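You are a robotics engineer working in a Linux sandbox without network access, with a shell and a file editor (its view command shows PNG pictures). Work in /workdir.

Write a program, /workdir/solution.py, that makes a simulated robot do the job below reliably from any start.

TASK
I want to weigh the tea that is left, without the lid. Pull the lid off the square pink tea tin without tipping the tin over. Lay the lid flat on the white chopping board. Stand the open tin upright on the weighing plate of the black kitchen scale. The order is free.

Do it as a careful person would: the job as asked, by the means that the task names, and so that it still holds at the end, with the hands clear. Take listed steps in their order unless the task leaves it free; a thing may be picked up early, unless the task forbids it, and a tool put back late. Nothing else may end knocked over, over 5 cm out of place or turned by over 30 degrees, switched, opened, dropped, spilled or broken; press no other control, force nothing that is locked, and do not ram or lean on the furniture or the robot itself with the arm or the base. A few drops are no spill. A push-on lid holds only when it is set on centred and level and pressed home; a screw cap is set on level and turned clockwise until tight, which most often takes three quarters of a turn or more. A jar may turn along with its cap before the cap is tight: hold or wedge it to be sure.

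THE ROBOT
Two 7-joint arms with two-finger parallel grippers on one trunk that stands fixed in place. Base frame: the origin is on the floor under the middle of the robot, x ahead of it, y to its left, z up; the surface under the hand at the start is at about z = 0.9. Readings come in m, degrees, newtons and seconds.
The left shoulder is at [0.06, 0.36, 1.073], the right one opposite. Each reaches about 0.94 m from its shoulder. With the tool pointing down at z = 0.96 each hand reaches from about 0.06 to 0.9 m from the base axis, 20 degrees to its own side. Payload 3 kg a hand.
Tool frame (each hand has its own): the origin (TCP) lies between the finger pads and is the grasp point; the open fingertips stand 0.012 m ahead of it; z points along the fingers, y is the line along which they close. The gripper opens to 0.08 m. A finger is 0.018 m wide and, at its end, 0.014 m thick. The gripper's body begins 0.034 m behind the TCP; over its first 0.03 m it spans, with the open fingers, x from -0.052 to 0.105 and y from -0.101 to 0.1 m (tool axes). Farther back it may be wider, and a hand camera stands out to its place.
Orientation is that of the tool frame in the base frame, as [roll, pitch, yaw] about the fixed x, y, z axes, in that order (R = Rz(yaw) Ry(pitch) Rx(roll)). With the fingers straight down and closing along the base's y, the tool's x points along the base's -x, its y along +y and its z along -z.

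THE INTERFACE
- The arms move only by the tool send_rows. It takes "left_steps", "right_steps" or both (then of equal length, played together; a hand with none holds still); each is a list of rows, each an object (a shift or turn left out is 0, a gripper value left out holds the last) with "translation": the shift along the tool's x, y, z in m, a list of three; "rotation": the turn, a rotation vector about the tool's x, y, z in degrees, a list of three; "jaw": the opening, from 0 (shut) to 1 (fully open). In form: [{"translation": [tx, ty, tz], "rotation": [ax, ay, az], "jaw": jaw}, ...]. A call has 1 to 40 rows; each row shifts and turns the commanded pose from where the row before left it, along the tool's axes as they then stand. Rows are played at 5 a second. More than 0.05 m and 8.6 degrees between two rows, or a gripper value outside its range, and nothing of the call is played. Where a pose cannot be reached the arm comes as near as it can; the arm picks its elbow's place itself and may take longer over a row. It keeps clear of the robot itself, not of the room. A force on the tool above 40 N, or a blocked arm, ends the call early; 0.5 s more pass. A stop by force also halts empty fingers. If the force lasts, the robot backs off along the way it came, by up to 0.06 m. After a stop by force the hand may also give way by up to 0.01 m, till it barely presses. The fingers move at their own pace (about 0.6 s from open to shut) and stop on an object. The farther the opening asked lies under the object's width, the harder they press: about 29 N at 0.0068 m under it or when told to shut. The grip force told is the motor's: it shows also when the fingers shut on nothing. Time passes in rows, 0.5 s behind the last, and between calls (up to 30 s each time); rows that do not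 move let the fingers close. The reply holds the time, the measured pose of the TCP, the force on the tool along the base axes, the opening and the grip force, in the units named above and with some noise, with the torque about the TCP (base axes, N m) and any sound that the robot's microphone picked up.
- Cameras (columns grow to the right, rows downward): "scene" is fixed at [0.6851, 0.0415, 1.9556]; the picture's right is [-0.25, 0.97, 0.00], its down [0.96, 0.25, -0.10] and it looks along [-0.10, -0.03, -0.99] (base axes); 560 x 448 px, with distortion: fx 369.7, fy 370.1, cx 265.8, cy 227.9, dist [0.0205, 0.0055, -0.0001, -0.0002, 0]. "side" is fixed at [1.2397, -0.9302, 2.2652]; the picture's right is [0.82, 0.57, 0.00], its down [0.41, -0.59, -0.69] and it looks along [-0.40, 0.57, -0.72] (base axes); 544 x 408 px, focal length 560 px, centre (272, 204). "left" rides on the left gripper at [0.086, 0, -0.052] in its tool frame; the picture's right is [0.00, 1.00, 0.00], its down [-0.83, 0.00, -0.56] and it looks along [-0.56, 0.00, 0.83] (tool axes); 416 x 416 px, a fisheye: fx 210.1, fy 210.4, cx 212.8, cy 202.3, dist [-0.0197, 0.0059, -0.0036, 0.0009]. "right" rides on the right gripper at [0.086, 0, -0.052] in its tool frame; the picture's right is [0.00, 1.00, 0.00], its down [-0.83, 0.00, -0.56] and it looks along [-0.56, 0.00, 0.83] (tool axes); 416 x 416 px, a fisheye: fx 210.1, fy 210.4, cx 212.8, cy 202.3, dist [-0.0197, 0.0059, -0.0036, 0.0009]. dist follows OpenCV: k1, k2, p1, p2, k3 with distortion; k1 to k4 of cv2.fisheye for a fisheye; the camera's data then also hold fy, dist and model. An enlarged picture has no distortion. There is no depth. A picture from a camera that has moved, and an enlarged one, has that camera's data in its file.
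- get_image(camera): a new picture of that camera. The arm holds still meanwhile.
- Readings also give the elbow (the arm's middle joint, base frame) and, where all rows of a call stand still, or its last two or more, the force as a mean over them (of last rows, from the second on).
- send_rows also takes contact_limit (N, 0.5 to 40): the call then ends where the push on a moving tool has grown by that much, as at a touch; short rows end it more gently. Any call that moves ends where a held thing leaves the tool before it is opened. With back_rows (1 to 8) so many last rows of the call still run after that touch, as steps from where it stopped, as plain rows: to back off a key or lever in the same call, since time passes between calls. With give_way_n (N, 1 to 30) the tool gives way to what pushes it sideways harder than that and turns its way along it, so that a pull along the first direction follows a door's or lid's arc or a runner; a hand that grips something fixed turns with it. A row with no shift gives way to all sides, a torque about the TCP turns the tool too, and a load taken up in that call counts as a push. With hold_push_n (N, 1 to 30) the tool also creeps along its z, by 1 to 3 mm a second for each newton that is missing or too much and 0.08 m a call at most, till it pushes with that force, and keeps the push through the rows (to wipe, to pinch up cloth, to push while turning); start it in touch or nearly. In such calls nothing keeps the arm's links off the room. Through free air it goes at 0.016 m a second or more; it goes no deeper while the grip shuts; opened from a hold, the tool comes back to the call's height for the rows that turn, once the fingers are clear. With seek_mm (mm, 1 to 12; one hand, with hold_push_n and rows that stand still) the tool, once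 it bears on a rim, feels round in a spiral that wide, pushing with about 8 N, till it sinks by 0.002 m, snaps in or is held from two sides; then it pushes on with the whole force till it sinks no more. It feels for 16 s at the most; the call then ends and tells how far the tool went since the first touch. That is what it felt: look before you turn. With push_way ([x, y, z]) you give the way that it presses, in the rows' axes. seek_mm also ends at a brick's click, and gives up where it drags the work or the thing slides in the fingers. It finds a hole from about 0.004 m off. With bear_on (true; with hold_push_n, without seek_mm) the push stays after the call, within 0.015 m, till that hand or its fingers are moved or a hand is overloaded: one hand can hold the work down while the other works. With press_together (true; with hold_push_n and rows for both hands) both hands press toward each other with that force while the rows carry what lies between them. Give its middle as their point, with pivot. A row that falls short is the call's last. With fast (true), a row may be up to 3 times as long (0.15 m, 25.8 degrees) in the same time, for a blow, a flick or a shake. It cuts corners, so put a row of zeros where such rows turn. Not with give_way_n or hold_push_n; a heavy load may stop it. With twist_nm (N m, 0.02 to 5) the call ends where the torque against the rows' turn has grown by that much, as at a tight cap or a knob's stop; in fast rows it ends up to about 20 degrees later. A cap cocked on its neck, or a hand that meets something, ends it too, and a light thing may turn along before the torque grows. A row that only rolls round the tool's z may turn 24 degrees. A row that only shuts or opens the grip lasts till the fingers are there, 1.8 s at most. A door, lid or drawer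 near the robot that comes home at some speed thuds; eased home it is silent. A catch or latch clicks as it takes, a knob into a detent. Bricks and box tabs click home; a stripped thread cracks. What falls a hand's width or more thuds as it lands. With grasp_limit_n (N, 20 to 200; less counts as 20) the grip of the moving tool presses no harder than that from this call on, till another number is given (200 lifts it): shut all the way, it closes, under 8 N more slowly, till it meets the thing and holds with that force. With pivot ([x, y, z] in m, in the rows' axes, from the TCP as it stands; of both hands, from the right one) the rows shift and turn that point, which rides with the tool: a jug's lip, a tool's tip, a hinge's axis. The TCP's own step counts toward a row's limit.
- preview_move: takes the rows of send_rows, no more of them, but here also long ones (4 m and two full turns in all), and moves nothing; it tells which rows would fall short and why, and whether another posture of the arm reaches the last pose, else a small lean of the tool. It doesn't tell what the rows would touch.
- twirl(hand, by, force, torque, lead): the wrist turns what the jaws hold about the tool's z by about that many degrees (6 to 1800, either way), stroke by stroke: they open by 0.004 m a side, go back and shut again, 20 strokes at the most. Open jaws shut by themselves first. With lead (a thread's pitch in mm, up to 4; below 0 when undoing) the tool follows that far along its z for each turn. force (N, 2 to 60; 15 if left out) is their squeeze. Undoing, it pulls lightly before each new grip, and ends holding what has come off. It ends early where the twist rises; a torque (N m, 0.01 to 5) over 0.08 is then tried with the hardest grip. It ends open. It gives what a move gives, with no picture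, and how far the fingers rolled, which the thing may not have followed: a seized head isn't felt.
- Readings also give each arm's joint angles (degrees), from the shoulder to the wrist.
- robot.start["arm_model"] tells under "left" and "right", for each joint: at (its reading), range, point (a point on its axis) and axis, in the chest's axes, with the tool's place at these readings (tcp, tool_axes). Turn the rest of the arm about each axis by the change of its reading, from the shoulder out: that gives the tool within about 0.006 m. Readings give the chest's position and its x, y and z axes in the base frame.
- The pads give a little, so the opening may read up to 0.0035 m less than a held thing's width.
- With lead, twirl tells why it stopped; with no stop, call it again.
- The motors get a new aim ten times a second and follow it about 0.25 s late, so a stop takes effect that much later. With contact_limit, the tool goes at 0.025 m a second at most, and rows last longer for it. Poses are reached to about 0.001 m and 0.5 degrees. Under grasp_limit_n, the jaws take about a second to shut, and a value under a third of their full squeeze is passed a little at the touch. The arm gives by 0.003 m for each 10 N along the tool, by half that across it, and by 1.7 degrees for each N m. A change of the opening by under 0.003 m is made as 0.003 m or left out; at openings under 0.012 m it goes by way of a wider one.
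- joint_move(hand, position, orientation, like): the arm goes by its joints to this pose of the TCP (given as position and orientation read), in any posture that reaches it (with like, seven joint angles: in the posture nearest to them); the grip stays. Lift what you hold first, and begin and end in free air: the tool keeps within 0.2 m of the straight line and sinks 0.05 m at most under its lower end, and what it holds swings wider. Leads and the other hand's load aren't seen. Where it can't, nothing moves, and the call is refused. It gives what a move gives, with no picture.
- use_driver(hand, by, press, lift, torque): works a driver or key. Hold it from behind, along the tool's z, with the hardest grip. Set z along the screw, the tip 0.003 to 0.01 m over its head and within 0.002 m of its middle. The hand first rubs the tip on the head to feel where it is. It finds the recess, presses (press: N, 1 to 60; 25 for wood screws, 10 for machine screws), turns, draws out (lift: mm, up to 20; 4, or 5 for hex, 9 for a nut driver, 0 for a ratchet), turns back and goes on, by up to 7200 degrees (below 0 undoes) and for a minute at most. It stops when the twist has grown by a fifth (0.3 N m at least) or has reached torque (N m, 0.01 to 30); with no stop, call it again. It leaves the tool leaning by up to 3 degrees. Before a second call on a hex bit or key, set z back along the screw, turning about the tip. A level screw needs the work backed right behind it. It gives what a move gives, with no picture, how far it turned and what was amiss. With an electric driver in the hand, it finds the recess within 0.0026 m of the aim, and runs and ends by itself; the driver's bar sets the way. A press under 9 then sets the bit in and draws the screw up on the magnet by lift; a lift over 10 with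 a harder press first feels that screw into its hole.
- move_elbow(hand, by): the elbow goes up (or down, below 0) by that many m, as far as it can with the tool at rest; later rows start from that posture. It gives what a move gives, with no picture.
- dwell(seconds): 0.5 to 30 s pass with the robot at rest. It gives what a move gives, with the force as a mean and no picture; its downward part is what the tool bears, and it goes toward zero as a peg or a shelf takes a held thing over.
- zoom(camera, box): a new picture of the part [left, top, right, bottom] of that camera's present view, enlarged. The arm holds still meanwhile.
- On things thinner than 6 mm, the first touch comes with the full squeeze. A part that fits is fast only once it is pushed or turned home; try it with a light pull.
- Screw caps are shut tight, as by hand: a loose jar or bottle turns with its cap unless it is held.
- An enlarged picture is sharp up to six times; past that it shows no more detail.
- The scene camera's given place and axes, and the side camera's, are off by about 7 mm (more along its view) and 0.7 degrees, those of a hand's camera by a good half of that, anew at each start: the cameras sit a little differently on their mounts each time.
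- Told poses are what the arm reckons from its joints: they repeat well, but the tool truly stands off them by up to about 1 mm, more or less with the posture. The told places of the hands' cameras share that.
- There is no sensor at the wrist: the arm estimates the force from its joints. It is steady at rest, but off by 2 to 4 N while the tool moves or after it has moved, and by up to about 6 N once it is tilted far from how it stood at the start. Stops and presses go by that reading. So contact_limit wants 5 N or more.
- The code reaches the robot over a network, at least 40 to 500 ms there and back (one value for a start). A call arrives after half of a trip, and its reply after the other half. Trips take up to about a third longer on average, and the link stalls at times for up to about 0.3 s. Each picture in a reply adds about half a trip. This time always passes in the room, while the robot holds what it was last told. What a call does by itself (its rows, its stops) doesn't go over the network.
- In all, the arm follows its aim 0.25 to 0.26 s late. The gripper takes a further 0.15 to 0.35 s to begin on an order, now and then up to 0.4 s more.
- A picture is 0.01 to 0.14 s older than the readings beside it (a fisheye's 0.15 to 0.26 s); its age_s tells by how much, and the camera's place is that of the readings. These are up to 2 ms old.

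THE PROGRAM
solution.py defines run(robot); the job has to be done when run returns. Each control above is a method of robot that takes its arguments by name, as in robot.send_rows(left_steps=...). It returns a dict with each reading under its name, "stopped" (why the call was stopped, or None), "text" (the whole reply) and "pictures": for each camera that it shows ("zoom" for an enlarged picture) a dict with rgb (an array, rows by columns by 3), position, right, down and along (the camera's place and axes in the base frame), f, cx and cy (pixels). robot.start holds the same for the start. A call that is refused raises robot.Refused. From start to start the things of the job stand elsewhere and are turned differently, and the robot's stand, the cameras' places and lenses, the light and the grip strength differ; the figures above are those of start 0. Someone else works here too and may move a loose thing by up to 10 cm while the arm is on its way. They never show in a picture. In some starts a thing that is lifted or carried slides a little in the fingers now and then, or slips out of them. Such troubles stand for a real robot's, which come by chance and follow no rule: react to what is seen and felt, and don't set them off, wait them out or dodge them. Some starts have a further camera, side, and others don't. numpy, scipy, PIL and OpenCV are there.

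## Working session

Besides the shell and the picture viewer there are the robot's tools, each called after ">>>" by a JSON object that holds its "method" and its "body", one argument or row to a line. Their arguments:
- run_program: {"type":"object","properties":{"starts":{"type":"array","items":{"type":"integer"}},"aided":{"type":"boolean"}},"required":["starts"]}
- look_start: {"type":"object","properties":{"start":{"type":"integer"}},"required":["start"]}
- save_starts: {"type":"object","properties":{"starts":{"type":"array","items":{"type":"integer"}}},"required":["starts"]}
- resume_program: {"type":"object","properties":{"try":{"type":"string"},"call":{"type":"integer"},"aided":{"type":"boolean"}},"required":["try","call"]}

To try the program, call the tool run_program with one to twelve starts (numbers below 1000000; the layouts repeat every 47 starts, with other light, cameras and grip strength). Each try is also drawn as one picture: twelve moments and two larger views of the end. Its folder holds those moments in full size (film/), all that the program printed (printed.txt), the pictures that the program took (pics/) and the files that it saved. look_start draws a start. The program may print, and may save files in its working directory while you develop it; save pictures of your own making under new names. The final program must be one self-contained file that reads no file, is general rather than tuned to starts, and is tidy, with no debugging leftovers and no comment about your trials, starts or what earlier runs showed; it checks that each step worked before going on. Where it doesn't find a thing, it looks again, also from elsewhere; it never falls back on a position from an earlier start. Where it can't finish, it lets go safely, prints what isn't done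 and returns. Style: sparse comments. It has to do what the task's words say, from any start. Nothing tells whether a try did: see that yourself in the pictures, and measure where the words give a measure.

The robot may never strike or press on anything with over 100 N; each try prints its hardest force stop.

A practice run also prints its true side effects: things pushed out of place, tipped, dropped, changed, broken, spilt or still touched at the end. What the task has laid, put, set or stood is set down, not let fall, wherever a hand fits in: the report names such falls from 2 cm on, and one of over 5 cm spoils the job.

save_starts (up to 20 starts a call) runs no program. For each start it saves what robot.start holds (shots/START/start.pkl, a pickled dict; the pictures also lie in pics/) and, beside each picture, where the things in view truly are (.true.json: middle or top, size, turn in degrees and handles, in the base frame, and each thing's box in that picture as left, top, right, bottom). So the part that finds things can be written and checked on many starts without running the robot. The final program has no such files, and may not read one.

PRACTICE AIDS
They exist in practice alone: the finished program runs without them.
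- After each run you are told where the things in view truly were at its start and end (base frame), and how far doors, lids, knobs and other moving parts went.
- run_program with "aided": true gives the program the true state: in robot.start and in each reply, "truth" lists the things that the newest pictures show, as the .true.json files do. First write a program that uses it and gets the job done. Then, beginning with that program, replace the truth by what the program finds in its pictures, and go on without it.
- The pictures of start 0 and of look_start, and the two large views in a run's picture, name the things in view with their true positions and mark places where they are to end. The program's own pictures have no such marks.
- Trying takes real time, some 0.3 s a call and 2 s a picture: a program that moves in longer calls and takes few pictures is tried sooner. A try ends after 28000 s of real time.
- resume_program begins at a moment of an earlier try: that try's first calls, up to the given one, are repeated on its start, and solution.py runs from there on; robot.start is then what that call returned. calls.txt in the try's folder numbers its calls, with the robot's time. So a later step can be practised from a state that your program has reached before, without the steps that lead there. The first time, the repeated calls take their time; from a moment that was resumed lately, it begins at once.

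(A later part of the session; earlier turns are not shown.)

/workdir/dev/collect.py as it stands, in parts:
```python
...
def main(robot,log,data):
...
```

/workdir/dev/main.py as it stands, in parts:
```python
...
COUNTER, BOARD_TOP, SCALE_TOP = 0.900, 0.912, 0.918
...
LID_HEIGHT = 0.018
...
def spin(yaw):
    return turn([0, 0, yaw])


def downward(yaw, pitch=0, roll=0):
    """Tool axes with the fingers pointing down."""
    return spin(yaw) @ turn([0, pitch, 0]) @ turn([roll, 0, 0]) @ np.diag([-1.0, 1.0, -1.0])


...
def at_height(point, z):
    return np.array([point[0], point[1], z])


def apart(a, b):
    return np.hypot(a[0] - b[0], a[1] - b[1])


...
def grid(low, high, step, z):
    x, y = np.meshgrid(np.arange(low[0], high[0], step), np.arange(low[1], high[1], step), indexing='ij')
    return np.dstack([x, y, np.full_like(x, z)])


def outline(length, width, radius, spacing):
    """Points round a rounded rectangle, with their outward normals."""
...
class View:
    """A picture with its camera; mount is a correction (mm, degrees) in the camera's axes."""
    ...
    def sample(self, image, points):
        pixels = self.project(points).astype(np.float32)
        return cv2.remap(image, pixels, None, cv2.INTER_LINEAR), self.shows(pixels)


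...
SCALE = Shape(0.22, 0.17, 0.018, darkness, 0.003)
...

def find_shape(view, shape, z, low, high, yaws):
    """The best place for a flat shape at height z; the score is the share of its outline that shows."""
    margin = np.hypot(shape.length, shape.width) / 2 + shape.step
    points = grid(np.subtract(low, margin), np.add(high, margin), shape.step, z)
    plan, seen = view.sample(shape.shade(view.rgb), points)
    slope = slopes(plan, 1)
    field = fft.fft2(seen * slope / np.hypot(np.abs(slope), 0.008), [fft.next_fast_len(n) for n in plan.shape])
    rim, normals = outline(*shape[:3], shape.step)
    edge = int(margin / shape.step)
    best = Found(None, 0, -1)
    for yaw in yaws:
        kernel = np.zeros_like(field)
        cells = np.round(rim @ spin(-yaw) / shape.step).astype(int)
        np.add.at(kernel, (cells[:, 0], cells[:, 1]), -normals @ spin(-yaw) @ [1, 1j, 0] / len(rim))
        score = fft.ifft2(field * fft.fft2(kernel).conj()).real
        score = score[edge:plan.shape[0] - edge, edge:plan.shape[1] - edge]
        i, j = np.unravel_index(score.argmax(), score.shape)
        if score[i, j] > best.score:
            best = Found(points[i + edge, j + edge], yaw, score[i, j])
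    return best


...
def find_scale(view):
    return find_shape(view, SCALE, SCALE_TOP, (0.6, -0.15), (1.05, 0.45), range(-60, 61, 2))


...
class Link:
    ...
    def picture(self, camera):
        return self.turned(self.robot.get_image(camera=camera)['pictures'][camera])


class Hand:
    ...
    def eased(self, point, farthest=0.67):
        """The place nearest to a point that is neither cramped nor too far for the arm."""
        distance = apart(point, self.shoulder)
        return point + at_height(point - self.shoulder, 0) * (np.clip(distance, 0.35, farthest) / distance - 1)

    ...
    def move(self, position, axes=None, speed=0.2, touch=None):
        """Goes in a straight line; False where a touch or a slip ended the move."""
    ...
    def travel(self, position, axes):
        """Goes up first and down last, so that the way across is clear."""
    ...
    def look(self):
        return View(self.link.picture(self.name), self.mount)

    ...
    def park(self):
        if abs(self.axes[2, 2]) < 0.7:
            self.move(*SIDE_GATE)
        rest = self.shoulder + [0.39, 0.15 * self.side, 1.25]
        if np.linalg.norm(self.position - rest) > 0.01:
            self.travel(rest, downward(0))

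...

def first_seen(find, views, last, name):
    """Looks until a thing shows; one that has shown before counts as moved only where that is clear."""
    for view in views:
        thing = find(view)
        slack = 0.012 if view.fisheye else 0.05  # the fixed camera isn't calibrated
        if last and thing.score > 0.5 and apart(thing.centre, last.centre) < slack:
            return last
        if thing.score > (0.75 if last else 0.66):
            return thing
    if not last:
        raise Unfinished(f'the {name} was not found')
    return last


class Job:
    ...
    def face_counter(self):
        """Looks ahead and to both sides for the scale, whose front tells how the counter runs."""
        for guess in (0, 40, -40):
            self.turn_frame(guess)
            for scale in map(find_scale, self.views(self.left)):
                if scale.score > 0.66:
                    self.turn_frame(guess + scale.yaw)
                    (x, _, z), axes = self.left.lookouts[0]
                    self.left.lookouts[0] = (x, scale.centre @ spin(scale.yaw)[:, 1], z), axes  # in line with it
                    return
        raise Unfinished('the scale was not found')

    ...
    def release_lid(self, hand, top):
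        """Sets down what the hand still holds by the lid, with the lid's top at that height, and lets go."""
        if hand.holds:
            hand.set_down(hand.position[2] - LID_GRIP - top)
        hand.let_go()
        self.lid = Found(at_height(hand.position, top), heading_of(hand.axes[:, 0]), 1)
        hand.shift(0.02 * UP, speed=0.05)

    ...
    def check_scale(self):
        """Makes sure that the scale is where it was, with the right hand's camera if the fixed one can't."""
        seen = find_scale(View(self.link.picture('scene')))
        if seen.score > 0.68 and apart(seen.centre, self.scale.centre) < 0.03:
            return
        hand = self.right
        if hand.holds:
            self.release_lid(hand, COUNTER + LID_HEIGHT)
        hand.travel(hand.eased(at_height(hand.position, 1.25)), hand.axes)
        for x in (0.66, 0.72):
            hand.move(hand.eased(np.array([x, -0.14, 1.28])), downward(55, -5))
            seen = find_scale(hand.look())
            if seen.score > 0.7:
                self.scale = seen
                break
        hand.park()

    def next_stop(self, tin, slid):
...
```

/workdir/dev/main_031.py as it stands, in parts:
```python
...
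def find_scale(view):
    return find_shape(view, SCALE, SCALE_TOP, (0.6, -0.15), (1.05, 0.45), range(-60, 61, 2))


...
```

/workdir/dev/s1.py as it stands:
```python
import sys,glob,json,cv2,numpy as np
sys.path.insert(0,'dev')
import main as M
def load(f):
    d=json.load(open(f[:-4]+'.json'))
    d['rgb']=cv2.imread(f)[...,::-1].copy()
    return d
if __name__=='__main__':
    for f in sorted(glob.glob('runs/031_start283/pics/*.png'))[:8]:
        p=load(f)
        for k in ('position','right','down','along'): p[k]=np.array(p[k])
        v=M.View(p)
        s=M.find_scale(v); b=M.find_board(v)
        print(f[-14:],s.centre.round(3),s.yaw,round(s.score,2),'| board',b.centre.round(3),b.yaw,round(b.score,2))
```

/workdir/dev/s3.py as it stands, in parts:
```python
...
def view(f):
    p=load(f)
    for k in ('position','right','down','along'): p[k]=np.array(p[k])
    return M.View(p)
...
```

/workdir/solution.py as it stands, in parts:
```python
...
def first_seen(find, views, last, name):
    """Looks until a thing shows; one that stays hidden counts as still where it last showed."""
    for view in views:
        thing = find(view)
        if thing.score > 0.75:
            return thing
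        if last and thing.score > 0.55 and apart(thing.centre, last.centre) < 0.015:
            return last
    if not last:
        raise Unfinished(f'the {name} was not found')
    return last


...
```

View /workdir/dev/c.png

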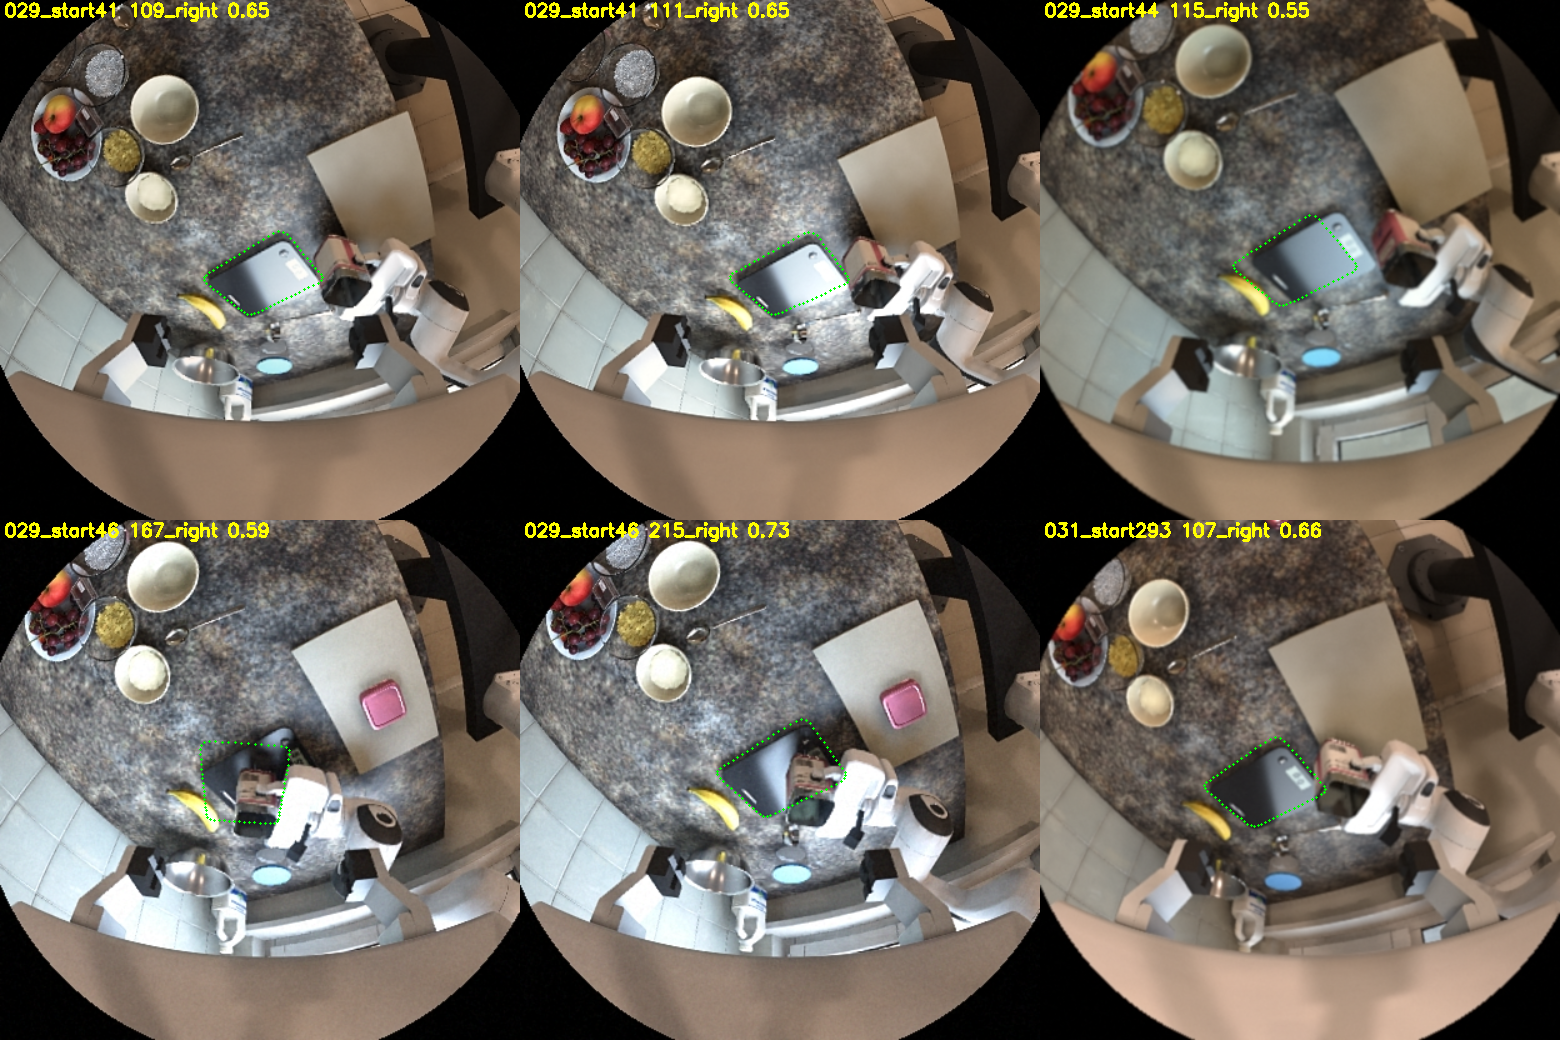

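```bash
cd /workdir; python3 - <<'E'
import sys,numpy as np,cv2,glob
sys.path.insert(0,'/workdir/dev')
import main_031 as M
from s3 import view
ims=[]
for f in sorted(glob.glob('runs/029_start46/pics/*.png')):
    n=int(f.split('/')[-1][:3])
    if n<110 or 'right' in f: continue
    v=view(f)
    if v.place[2]<1.15: continue
    s=M.find_scale(v); im=cv2.imread(f)
    print(f[-14:],v.place.round(2),s.centre[:2].round(3),s.yaw,round(s.score,2))
    if v.place[2]>1.35:
        im=cv2.resize(im,(380,380)); cv2.putText(im,f"{f.split('/')[-1]} {s.score:.2f}",(4,16),0,0.6,(0,255,255),2); ims.append(im)
while len(ims)%5: ims.append(np.zeros_like(ims[0]))
cv2.imwrite('dev/c.png',np.vstack([np.hstack(ims[i:i+5]) for i in range(0,len(ims),5)]))
E
```

```text
s/113_left.png [0.68 0.25 1.17] [0.833 0.155] 6 0.68
s/118_left.png [0.48 0.25 1.37] [0.785 0.146] 4 0.69
s/120_left.png [0.48 0.25 1.37] [0.716 0.143] 2 0.69
s/122_left.png [0.57 0.35 1.2 ] [0.722 0.146] 0 0.75
s/125_left.png [0.5  0.44 1.25] [0.713 0.155] 2 0.5
/126_scene.png [0.28 0.03 1.84] [0.773 0.155] 4 0.85
s/141_left.png [0.48 0.25 1.37] [0.716 0.143] 2 0.69
s/143_left.png [0.48 0.25 1.37] [0.719 0.143] 2 0.7
s/145_left.png [0.58 0.35 1.2 ] [0.722 0.146] 0 0.75
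s/149_left.png [0.5  0.51 1.3 ] [0.722 0.158] 0 0.72
s/151_left.png [0.67 0.24 1.17] [0.833 0.155] 6 0.7
s/153_left.png [0.69 0.25 1.16] [0.827 0.155] 6 0.68
/164_scene.png [0.28 0.03 1.84] [0.704 0.158] 6 0.61
s/187_left.png [0.62 0.26 1.17] [0.788 0.152] 6 0.81
s/192_left.png [0.48 0.25 1.37] [0.785 0.146] 6 0.77
s/194_left.png [0.48 0.25 1.37] [0.785 0.146] 6 0.76
s/197_left.png [0.5  0.51 1.3 ] [0.788 0.155] 6 0.72
s/200_left.png [0.61 0.24 1.17] [0.788 0.152] 6 0.81
s/202_left.png [0.62 0.25 1.16] [0.788 0.152] 6 0.81
/212_scene.png [0.28 0.03 1.84] [0.764 0.104] 40 0.67
s/232_left.png [0.69 0.25 1.17] [0.833 0.149] 0 0.63
s/237_left.png [0.48 0.25 1.37] [0.719 0.143] 2 0.71
s/239_left.png [0.48 0.25 1.37] [0.716 0.143] 2 0.71
s/241_left.png [0.58 0.35 1.2 ] [0.722 0.149] 0 0.72
s/243_left.png [0.5  0.44 1.25] [0.713 0.155] 2 0.51
/244_scene.png [0.28 0.03 1.84] [0.773 0.155] 4 0.82
s/248_left.png [0.55 0.34 1.25] [0.782 0.149] 4 0.8
```

View /workdir/dev/c.png

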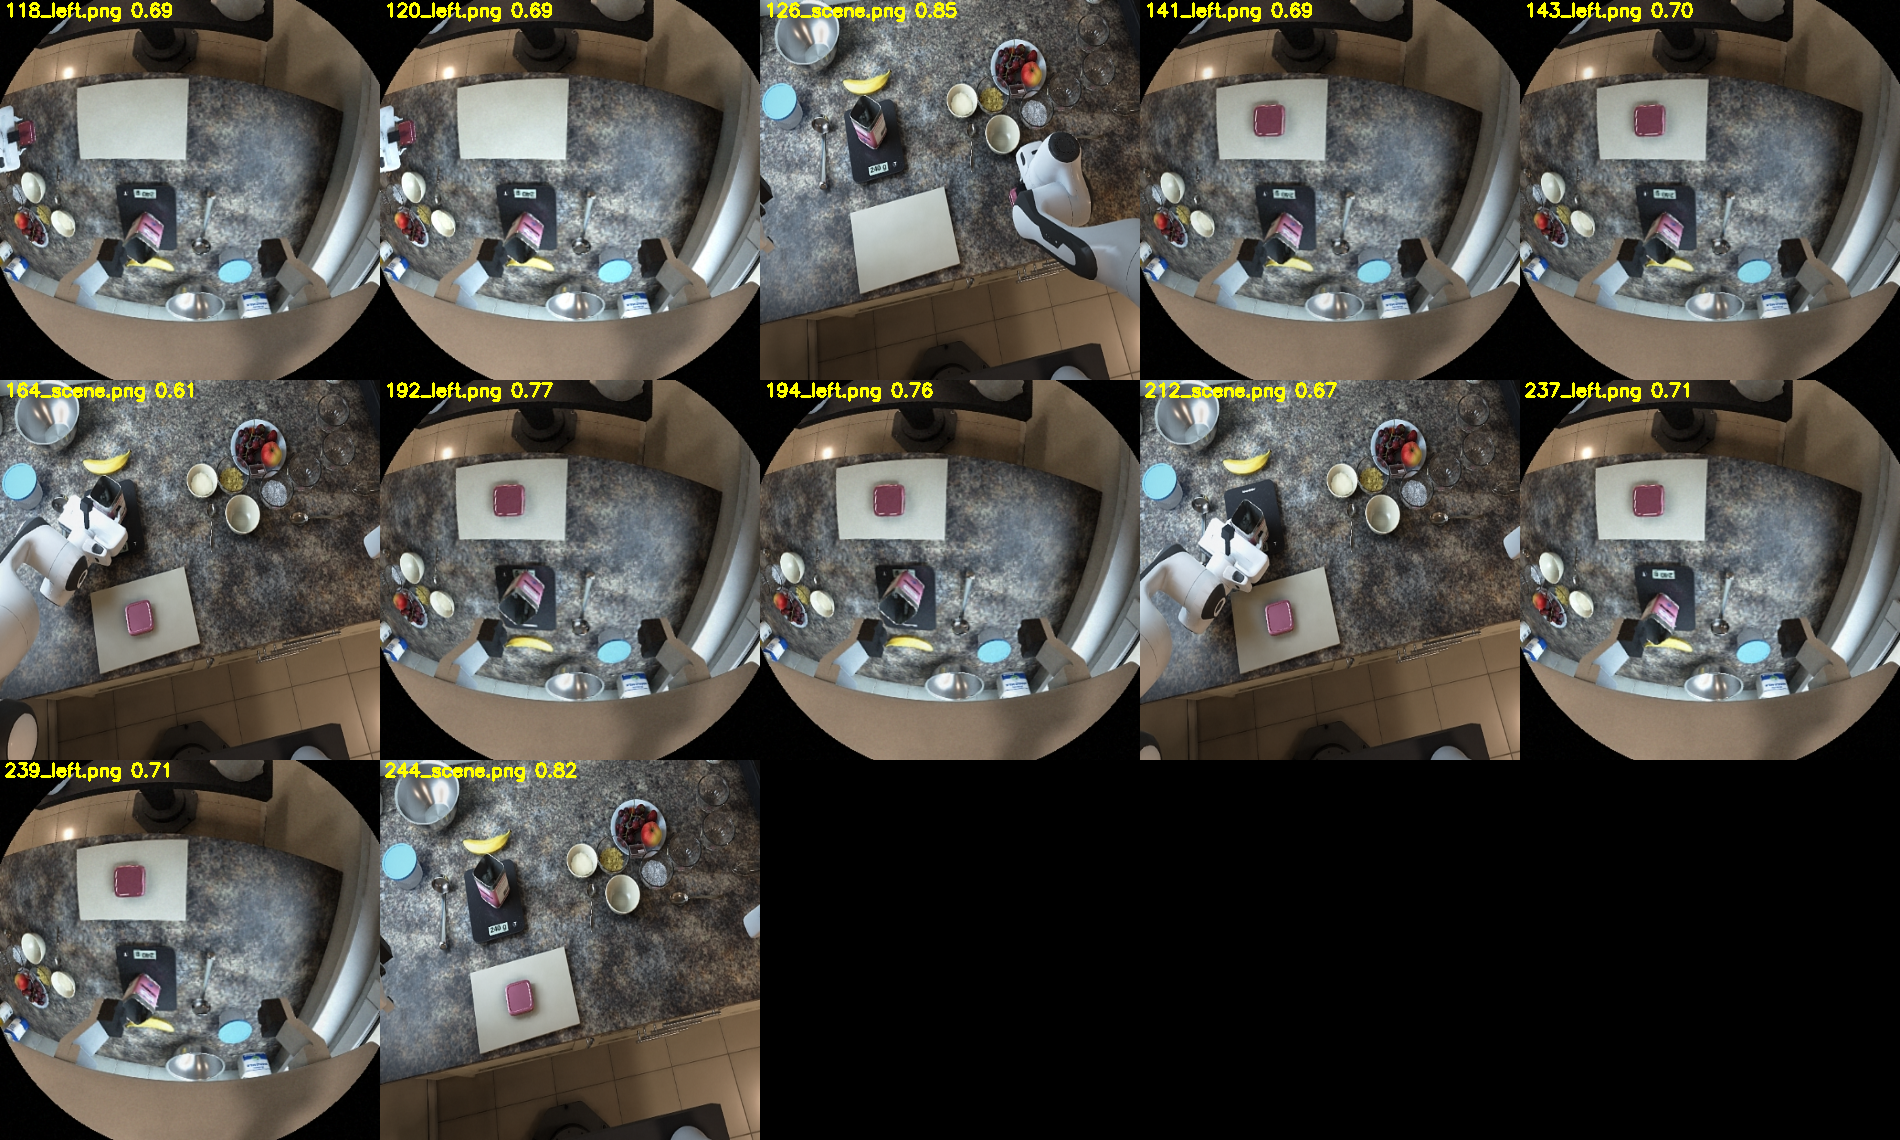

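```bash
cd /workdir; python3 - <<'E'
import sys,numpy as np,cv2,glob,pickle,json
sys.path.insert(0,'/workdir/dev')
import main as M
from s3 import view
data=pickle.load(open('dev/scaleset.pkl','rb'))
plans=[]
for st,fs in data.items():
    f=[f for f in fs if 'left' in f][0]
    v=view(f); s=M.find_scale(v)
    if s.score<0.88: continue
    g=M.grid((-0.14,-0.11),(0.14,0.11),0.001,0)
    p,_=v.sample(v.rgb,s.centre+g@M.spin(-s.yaw))
    plans.append(np.log(p+12)-np.log(p+12).mean())
m=np.mean(plans,0); print(len(plans))
g=m[...,0]
print('x profile',[(i-140,round(float(g[i,95:125].mean()),2)) for i in range(22,84,3)])
print('y profile',[(j-110,round(float(g[50:62,j].mean()),2)) for j in range(60,160,4)])
im=np.clip((m-m.min())/(m.max()-m.min())*255,0,255).astype(np.uint8)[...,::-1]
cv2.imwrite('dev/c.png',cv2.resize(im,None,fx=2.5,fy=2.5))
E
```

```text
25
x profile [(-118, 0.12), (-115, -0.01), (-112, -0.18), (-109, -0.34), (-106, -0.47), (-103, -0.54), (-100, -0.49), (-97, -0.21), (-94, 0.18), (-91, 0.46), (-88, 0.54), (-85, 0.51), (-82, 0.47), (-79, 0.5), (-76, 0.55), (-73, 0.57), (-70, 0.38), (-67, 0.02), (-64, -0.33), (-61, -0.51), (-58, -0.51)]
y profile [(-50, 0.11), (-46, -0.2), (-42, -0.42), (-38, -0.51), (-34, -0.47), (-30, -0.28), (-26, 0.4), (-22, 0.74), (-18, 0.75), (-14, 0.68), (-10, 0.42), (-6, 0.35), (-2, 0.38), (2, 0.62), (6, 0.65), (10, 0.51), (14, 0.45), (18, 0.53), (22, 0.71), (26, 0.74), (30, 0.7), (34, 0.32), (38, -0.4), (42, -0.58), (46, -0.56)]
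```

View /workdir/dev/c.png

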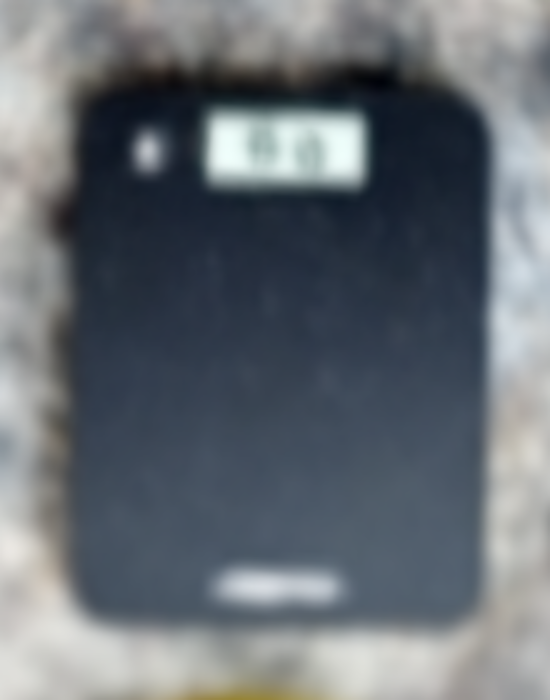

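```bash
cd /workdir; python3 - <<'E'
p='dev/main.py'
s=open(p).read()
def rep(a,b):
    global s
    assert s.count(a)==1,a
    s=s.replace(a,b)
rep("def find_shape(view, shape, z, low, high, yaws):","def find_shape(view, shape, z, low, high, yaws, *marks):")
rep("""    rim, normals = outline(*shape[:3], shape.step)
    edge = int(""","""    rim, normals = map(np.vstack, zip(outline(*shape[:3], shape.step), *marks))
    edge = int(""")
rep('''    return find_shape(view, SCALE, SCALE_TOP, (0.6, -0.15), (1.05, 0.45), range(-60, 61, 2))
''','''    """The light display's edges count double, so that the board's edge can't pass for the scale's front."""
    frame, normals = outline(0.03, 0.064, 0.002, SCALE.step / 2)
    display = frame - [0.085, 0, 0], -normals
    return find_shape(view, SCALE, SCALE_TOP, (0.6, -0.15), (1.05, 0.45), range(-60, 61, 2), display)
''')
open(p,'w').write(s)
E
cat > dev/s8.py <<'E'
import sys,pickle,numpy as np,glob,json
from multiprocessing import Pool
sys.path.insert(0,'dev')
import main as M
from s3 import view
res=pickle.load(open('dev/scaleres.pkl','rb'))
data=pickle.load(open('dev/scaleset.pkl','rb'))
G=np.array([(x,y) for x in (.79,.84,.89) for y in (.1,.15,.2,.25)])
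def one(st):
    out=res[st]; b=max((o for o in out if 'left' in o[0]),key=lambda o:o[3]); t=G[np.linalg.norm(G-b[1][:2],axis=1).argmin()]
    d=data[st][0].rsplit('/',1)[0]; rows=[]; first=True
    for f in sorted(glob.glob(d+'/*.png')):
        j=json.load(open(f[:-4]+'.json')); n=int(f.split('/')[-1][:3]); z=j['position'][2]
        if 'side' in f or (n==0 and 'scene' not in f): continue
        if 'scene' in f: kind='scene'
        elif 'right' in f:
            if not(n>50 and z>1.32 and j['position'][0]>0.56): continue
            kind='right'
        elif z>1.35: kind='look0 '+('first' if first else 'early' if n<70 else 'late'); first=False
        elif z>1.19: kind='other '+('early' if n<70 else 'late')
        else: continue
        s=M.find_scale(view(f)); rows.append((st,f,kind,s.score,*(s.centre[:2]-t),s.yaw-4))
    return rows
if __name__=='__main__':
    rows=sum(Pool(2).map(one,list(res)),[])
    pickle.dump(rows,open('dev/s8.pkl','wb'))
    for kind in sorted({r[2] for r in rows}):
        R=[r for r in rows if r[2]==kind]
        a=np.array([r[3:] for r in R]); ok=(np.hypot(a[:,1],a[:,2])<(0.045 if kind=='scene' else 0.025))&(abs(a[:,3])<7)
        print(f'{kind:12s} n={len(a)} ok={ok.sum()} true lowest',np.sort(a[ok,0])[:4].round(2),'med',np.median(a[ok,0]).round(2),'false highest',np.sort(a[~ok,0])[-4:].round(2),'off',a[ok,1:].mean(0).round(4),a[ok,1:].std(0).round(4))
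        for r,o in zip(R,ok):
            if not o and r[3]>0.6: print('    ',r[1],np.round(r[3:],3))
    for d in sorted(glob.glob('runs/0*_start*')):
        if int(d.split('start')[1])%47==30:
            fs=[f for f in sorted(glob.glob(d+'/pics/*.png')) if ('left' in f or 'scene' in f) and int(f.split('/')[-1][:3])<10]
            print(d,[round(float(M.find_scale(view(f)).score),2) for f in fs])
E
time python3 dev/s8.py
```

```text
look0 early  n=161 ok=161 true lowest [0.7  0.71 0.72 0.73] med 0.91 false highest [] off [-0.0046 -0.0034 -0.3727] [0.0045 0.0036 1.626 ]
look0 first  n=69 ok=69 true lowest [0.84 0.84 0.86 0.87] med 0.93 false highest [] off [-0.0049 -0.0038 -0.1739] [0.0043 0.0035 1.659 ]
look0 late   n=239 ok=239 true lowest [0.64 0.64 0.64 0.65] med 0.81 false highest [] off [-0.0039 -0.0028  0.0669] [0.0044 0.0034 1.3797]
other early  n=145 ok=105 true lowest [0.4  0.41 0.41 0.43] med 0.9 false highest [0.44 0.45 0.53 0.69] off [-4.2e-03  4.0e-04  8.0e-01] [0.0045 0.0039 1.7588]
     runs/031_start283/pics/018_left.png [ 0.687 -0.028  0.011  2.   ]
other late   n=51 ok=38 true lowest [0.68 0.68 0.69 0.7 ] med 0.77 false highest [0.43 0.44 0.44 0.49] off [-0.003   0.0006  0.2105] [0.005  0.0044 1.5071]
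right        n=27 ok=13 true lowest [0.49 0.5  0.5  0.53] med 0.55 false highest [0.59 0.61 0.62 0.62] off [-1.0000e-03 -1.3100e-02 -1.8462e+00] [0.0052 0.0055 2.1428]
     runs/022_start27/pics/149_right.png [ 0.624 -0.007 -0.025  2.   ]
     runs/029_start41/pics/109_right.png [ 0.618  0.002 -0.027  2.   ]
     runs/029_start41/pics/111_right.png [ 0.608  0.002 -0.027  2.   ]
scene        n=169 ok=162 true lowest [0.43 0.47 0.49 0.49] med 0.88 false highest [0.48 0.48 0.48 0.5 ] off [-7.0000e-04 -5.7000e-03 -1.1111e+00] [0.0098 0.0089 1.8725]
runs/022_start30 [0.42, 0.44, 0.35, 0.46, 0.48]
runs/025_start30 [0.42, 0.44, 0.5, 0.47, 0.37]
runs/026_start124 [0.46, 0.47, 0.49, 0.51, 0.36]
runs/026_start30 [0.42, 0.44, 0.49, 0.48, 0.37]
runs/026_start77 [0.45, 0.45, 0.46, 0.46, 0.38]
runs/027_start124 []
runs/028_start171 [0.39, 0.52, 0.5, 0.45, 0.36]
runs/030_start218 [0.44, 0.42, 0.45, 0.46, 0.38]
real	1m3.435s
user	1m57.354s
sys	0m2.579s
```

```bash
cd /workdir; python3 - <<'E'
p='dev/main.py'
s=open(p).read()
def rep(a,b):
    global s
    assert s.count(a)==1,a
    s=s.replace(a,b)
rep('''    """Looks until a thing shows; one that has shown before counts as moved only where that is clear."""''',
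    '''    """Looks until a thing shows; one that stays hidden counts as still where it last showed."""''')
rep("        if thing.score > (0.75 if last else 0.66):\n","        if thing.score > 0.7:\n")
rep("                if scale.score > 0.66:\n","                if scale.score > 0.7:\n")
rep('''        seen = find_scale(View(self.link.picture('scene')))
        if seen.score > 0.68 and apart(seen.centre, self.scale.centre) < 0.03:
            return
''','''        fixed = View(self.link.picture('scene'))
        seen = find_scale(fixed)
        if seen.score > 0.55 and apart(seen.centre, self.scale.centre) < 0.035:
            return
''')
rep('''        for x in (0.66, 0.72):
            hand.move(hand.eased(np.array([x, -0.14, 1.28])), downward(55, -5))
            seen = find_scale(hand.look())
            if seen.score > 0.7:
                self.scale = seen
                break
        hand.park()
''','''        hand.move(hand.eased(self.scale.centre + [-0.28, -0.22, 0.38]), downward(40, 5))
        self.scale = first_seen(find_scale, [hand.look(), fixed], self.scale, 'scale')
        hand.park()
''')
open(p,'w').write(s)
E
cat > dev/x6.py <<'E'


def _check(self):
    hand = self.right
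    if hand.holds:
        self.release_lid(hand, COUNTER + LID_HEIGHT)
    hand.travel(hand.eased(at_height(hand.position, 1.25)), hand.axes)
    for off, yaw, pitch in (((-0.28, -0.22, 0.38), 40, 5), ((-0.25, -0.15, 0.42), 35, 8), ((-0.2, -0.1, 0.42), 25, 12), ((-0.28, -0.1, 0.45), 20, 12)):
        hand.move(hand.eased(self.scale.centre + off), downward(yaw, pitch))
        s = find_scale(hand.look())
        print(off, (hand.position - self.scale.centre).round(2), round(s.score, 2), (s.centre - self.scale.centre)[:2].round(3), s.yaw - self.scale.yaw)
    hand.park()


Job.check_scale = _check
E
cat dev/main.py dev/x6.py > solution.py
```

```text
(no output)
```

>>> {"method": "run_program", "body": {
  "starts": [283,46,293,41],
  "aided": true
}}

```text
start 283: the program ran to its end; ended at 286 s after 177 calls; force stops 0; side effects: none; picture: runs/032_start283/film.png
truly, at the start (base frame, m): tea tin middle [0.601, -0.33, 0.956], turned 136.0 degrees; lid middle [0.601, -0.33, 1.007], turned 136.0 degrees; chopping board top [0.538, 0.115, 0.912], turned -96.0 degrees; kitchen scale pan top [0.858, 0.151, 0.918], turned -86.0 degrees; chopping board middle [0.538, 0.115, 0.906], turned -96.0 degrees; kitchen scale tare button middle [0.758, 0.089, 0.919], slid to -0.0 (shut 0.0, open 0.002); deep china bowl middle [0.768, -0.262, 0.926], turned -90.0 degrees; kitchen scale middle [0.84, 0.15, 0.909], turned -86.0 degrees; spoon middle [0.732, -0.515, 0.909], turned 85.0 degrees; teaspoon middle [0.768, -0.165, 0.907], turned -10.0 degrees
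truly, at the end (base frame, m): tea tin middle [0.859, 0.148, 0.974], turned 141.0 degrees; lid middle [0.535, 0.113, 0.921], turned 85.0 degrees; chopping board top [0.538, 0.115, 0.912], turned -96.0 degrees; kitchen scale pan top [0.858, 0.151, 0.918], turned -86.0 degrees; spoon middle [0.732, -0.515, 0.909], turned 85.0 degrees
truly, parts that move: kitchen scale tare button slides from 0 (shut) to 2 (open) mm: -0 at the start, -0 to -0 on the way, -0 at the end
(-0.28, -0.22, 0.38) [-0.28 -0.22  0.38] 0.64 [-0.003 -0.006] 0
(-0.25, -0.15, 0.42) [-0.26 -0.18  0.4 ] 0.64 [-0.003 -0.009] 0
(-0.2, -0.1, 0.42) [-0.26 -0.18  0.4 ] 0.64 [-0.003 -0.009] 0
(-0.28, -0.1, 0.45) [-0.26 -0.18  0.4 ] 0.62 [-0.003 -0.009] 0
Done: the open tin stands on the scale and the lid lies on the board.

start 46: the program ran to its end; ended at 219 s after 142 calls; force stops 0; side effects: none; picture: runs/032_start46/film.png
truly, at the start (base frame, m): tea tin middle [0.539, -0.176, 0.956], turned -155.0 degrees; lid middle [0.539, -0.176, 1.007], turned -155.0 degrees; chopping board top [0.514, 0.089, 0.912], turned -87.0 degrees; kitchen scale pan top [0.808, 0.151, 0.918], turned -86.0 degrees; deep china bowl middle [0.718, -0.262, 0.926], turned -90.0 degrees; chopping board middle [0.514, 0.089, 0.906], turned -87.0 degrees; teaspoon middle [0.718, -0.165, 0.907], turned -10.0 degrees; glass sugar bowl middle [0.77, -0.389, 0.926], turned -90.0 degrees; smoked glass bowl middle [0.839, -0.259, 0.926], turned -90.0 degrees; kitchen scale tare button middle [0.708, 0.089, 0.919], slid to -0.0 (shut 0.0, open 0.002); spoon middle [0.682, -0.515, 0.909], turned 85.0 degrees; saffron box lid middle [0.847, -0.349, 0.93], turned -92.0 degrees; saffron box middle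 [0.846, -0.348, 0.925], turned -92.0 degrees; cream china bowl middle [0.845, -0.157, 0.919], turned -90.0 degrees; grape middle [0.885, -0.334, 0.933], turned -90.0 degrees; grape middle [0.896, -0.301, 0.929], turned -90.0 degrees
truly, at the end (base frame, m): tea tin middle [0.807, 0.144, 0.974], turned -131.0 degrees; lid middle [0.514, 0.089, 0.921], turned -177.0 degrees; chopping board top [0.514, 0.089, 0.912], turned -87.0 degrees; kitchen scale pan top [0.808, 0.151, 0.918], turned -86.0 degrees; spoon middle [0.682, -0.515, 0.909], turned 85.0 degrees
truly, parts that move: kitchen scale tare button slides from 0 (shut) to 2 (open) mm: -0 at the start, -0 to -0 on the way, -0 at the end; top counter drawer slides from 0 (shut) to 475 (open) mm: 0 at the start, 0 to 0 on the way, 0 at the end; baking cupboard door turns from 0 (shut) to 108 (open) degrees: 0 at the start, 0 to 0 on the way, 0 at the end
(-0.28, -0.22, 0.38) [-0.28 -0.22  0.38] 0.67 [-0.006 -0.003] -2
(-0.25, -0.15, 0.42) [-0.25 -0.15  0.42] 0.65 [0. 0.] -2
(-0.2, -0.1, 0.42) [-0.25 -0.15  0.42] 0.67 [0. 0.] -2
(-0.28, -0.1, 0.45) [-0.25 -0.15  0.42] 0.67 [0. 0.] -2
Done: the open tin stands on the scale and the lid lies on the board.

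start 293: the program ran to its end; ended at 252 s after 145 calls; force stops 0; side effects: none; picture: runs/032_start293/film.png
truly, at the start (base frame, m): tea tin middle [0.638, -0.41, 0.956], turned -157.0 degrees; lid middle [0.638, -0.41, 1.007], turned -157.0 degrees; chopping board top [0.628, 0.052, 0.912], turned -94.0 degrees; kitchen scale pan top [0.908, 0.151, 0.918], turned -86.0 degrees; chopping board middle [0.628, 0.052, 0.906], turned -94.0 degrees; kitchen scale tare button middle [0.808, 0.089, 0.919], slid to -0.0 (shut 0.0, open 0.002); kitchen scale middle [0.89, 0.15, 0.909], turned -86.0 degrees; ladle middle [0.88, 0.315, 0.93], turned -2.0 degrees; teaspoon middle [0.818, -0.165, 0.907], turned -10.0 degrees
truly, at the end (base frame, m): tea tin middle [0.907, 0.149, 0.974], turned -130.0 degrees; lid middle [0.631, 0.052, 0.921], turned 174.0 degrees; chopping board top [0.628, 0.052, 0.912], turned -94.0 degrees; kitchen scale pan top [0.908, 0.151, 0.918], turned -86.0 degrees
truly, parts that move: kitchen scale tare button slides from 0 (shut) to 2 (open) mm: -0 at the start, -0 to -0 on the way, -0 at the end; top counter drawer slides from 0 (shut) to 475 (open) mm: 0 at the start, 0 to 0 on the way, 0 at the end; second counter drawer slides from 0 (shut) to 475 (open) mm: 0 at the start, 0 to 0 on the way, 0 at the end
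(-0.28, -0.22, 0.38) [-0.28 -0.22  0.38] 0.68 [-0.009 -0.003] 0
(-0.25, -0.15, 0.42) [-0.28 -0.21  0.39] 0.66 [-0.006 -0.003] 0
(-0.2, -0.1, 0.42) [-0.28 -0.21  0.39] 0.67 [-0.006 -0.003] 0
(-0.28, -0.1, 0.45) [-0.28 -0.21  0.39] 0.65 [-0.006 -0.003] 0
Done: the open tin stands on the scale and the lid lies on the board.

start 41: the program ran to its end; ended at 248 s after 148 calls; force stops 0; side effects: none; picture: runs/032_start41/film.png
truly, at the start (base frame, m): tea tin middle [0.644, -0.404, 0.956], turned 71.0 degrees; lid middle [0.644, -0.404, 1.007], turned 71.0 degrees; chopping board top [0.529, 0.131, 0.912], turned 90.0 degrees; kitchen scale pan top [0.858, 0.201, 0.918], turned -86.0 degrees; chopping board middle [0.529, 0.131, 0.906], turned 90.0 degrees; kitchen scale tare button middle [0.758, 0.139, 0.919], slid to -0.0 (shut 0.0, open 0.002); kitchen scale middle [0.84, 0.2, 0.909], turned -86.0 degrees; teaspoon middle [0.768, -0.115, 0.907], turned -10.0 degrees; spoon middle [0.732, -0.465, 0.909], turned 85.0 degrees; ladle middle [0.83, 0.365, 0.93], turned -2.0 degrees
truly, at the end (base frame, m): tea tin middle [0.854, 0.197, 0.974], turned 140.0 degrees; lid middle [0.527, 0.135, 0.921], turned 91.0 degrees; chopping board top [0.529, 0.131, 0.912], turned 90.0 degrees; kitchen scale pan top [0.858, 0.201, 0.918], turned -86.0 degrees; spoon middle [0.732, -0.465, 0.909], turned 85.0 degrees
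truly, parts that move: kitchen scale tare button slides from 0 (shut) to 2 (open) mm: -0 at the start, -0 to -0 on the way, -0 at the end
(-0.28, -0.22, 0.38) [-0.28 -0.22  0.38] 0.74 [ 0.    -0.003] -2
(-0.25, -0.15, 0.42) [-0.27 -0.19  0.39] 0.76 [ 0.    -0.003] -2
(-0.2, -0.1, 0.42) [-0.27 -0.19  0.39] 0.74 [ 0.    -0.003] -2
(-0.28, -0.1, 0.45) [-0.27 -0.19  0.39] 0.73 [ 0.    -0.003] -2
Done: the open tin stands on the scale and the lid lies on the board.
```

```bash
cd /workdir; python3 - <<'E'
p='dev/main.py'
s=open(p).read()
def rep(a,b):
    global s
    assert s.count(a)==1,a
    s=s.replace(a,b)
rep("def first_seen(find, views, last, name):","def first_seen(find, views, last, name, enough=0.7):")
rep("        if thing.score > 0.7:\n            return thing\n","        if thing.score > enough:\n            return thing\n")
rep("first_seen(find_scale, [hand.look(), fixed], self.scale, 'scale')","first_seen(find_scale, [hand.look(), fixed], self.scale, 'scale', 0.6)  # the tin hides a part")
open(p,'w').write(s)
E
cp dev/main.py solution.py; awk 'length>120' solution.py | wc -l; python3 -m pyflakes solution.py 2>/dev/null; diff dev/main_031.py dev/main.py; md5sum solution.py
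```

```text
0
221c221,222
<     return -lightness(rgb)
---
>     """In red light, in which the brownish counter differs most from black."""
>     return -lightness(rgb[..., :1])
234c235
< def find_shape(view, shape, z, low, high, yaws):
---
> def find_shape(view, shape, z, low, high, yaws, *marks):
241c242
<     rim, normals = outline(*shape[:3], shape.step)
---
>     rim, normals = map(np.vstack, zip(outline(*shape[:3], shape.step), *marks))
261c262,265
<     return find_shape(view, SCALE, SCALE_TOP, (0.6, -0.15), (1.05, 0.45), range(-60, 61, 2))
---
>     """The light display's edges count double, so that the board's edge can't pass for the scale's front."""
>     frame, normals = outline(0.03, 0.064, 0.002, SCALE.step / 2)
>     display = frame - [0.085, 0, 0], -normals
>     return find_shape(view, SCALE, SCALE_TOP, (0.6, -0.15), (1.05, 0.45), range(-60, 61, 2), display)
530c534
< def first_seen(find, views, last, name):
---
> def first_seen(find, views, last, name, enough=0.7):
534,536c538,539
<         if thing.score > 0.75:
<             return thing
<         if last and thing.score > 0.55 and apart(thing.centre, last.centre) < 0.015:
---
>         slack = 0.012 if view.fisheye else 0.05  # the fixed camera isn't calibrated
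>         if last and thing.score > 0.5 and apart(thing.centre, last.centre) < slack:
537a541,542
>         if thing.score > enough:
>             return thing
578c583
<                 if scale.score > 0.75:
---
>                 if scale.score > 0.7:
580c585,586
<                     self.scale = Found(scale.centre @ spin(scale.yaw), 0, scale.score)
---
>                     (x, _, z), axes = self.left.lookouts[0]
>                     self.left.lookouts[0] = (x, scale.centre @ spin(scale.yaw)[:, 1], z), axes  # in line with it
906,907c912,914
<         seen = find_scale(View(self.link.picture('scene')))
<         if seen.score > 0.68 and apart(seen.centre, self.scale.centre) < 0.03:
---
>         fixed = View(self.link.picture('scene'))
>         seen = find_scale(fixed)
>         if seen.score > 0.55 and apart(seen.centre, self.scale.centre) < 0.035:
913,918c920,921
<         for x in (0.66, 0.72):
<             hand.move(hand.eased(np.array([x, -0.14, 1.28])), downward(55, -5))
<             seen = find_scale(hand.look())
<             if seen.score > 0.7:
<                 self.scale = seen
<                 break
---
>         hand.move(hand.eased(self.scale.centre + [-0.28, -0.22, 0.38]), downward(40, 5))
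>         self.scale = first_seen(find_scale, [hand.look(), fixed], self.scale, 'scale', 0.6)  # the tin hides a part
510ab3d0beff699940b10def0f828418  solution.py
```

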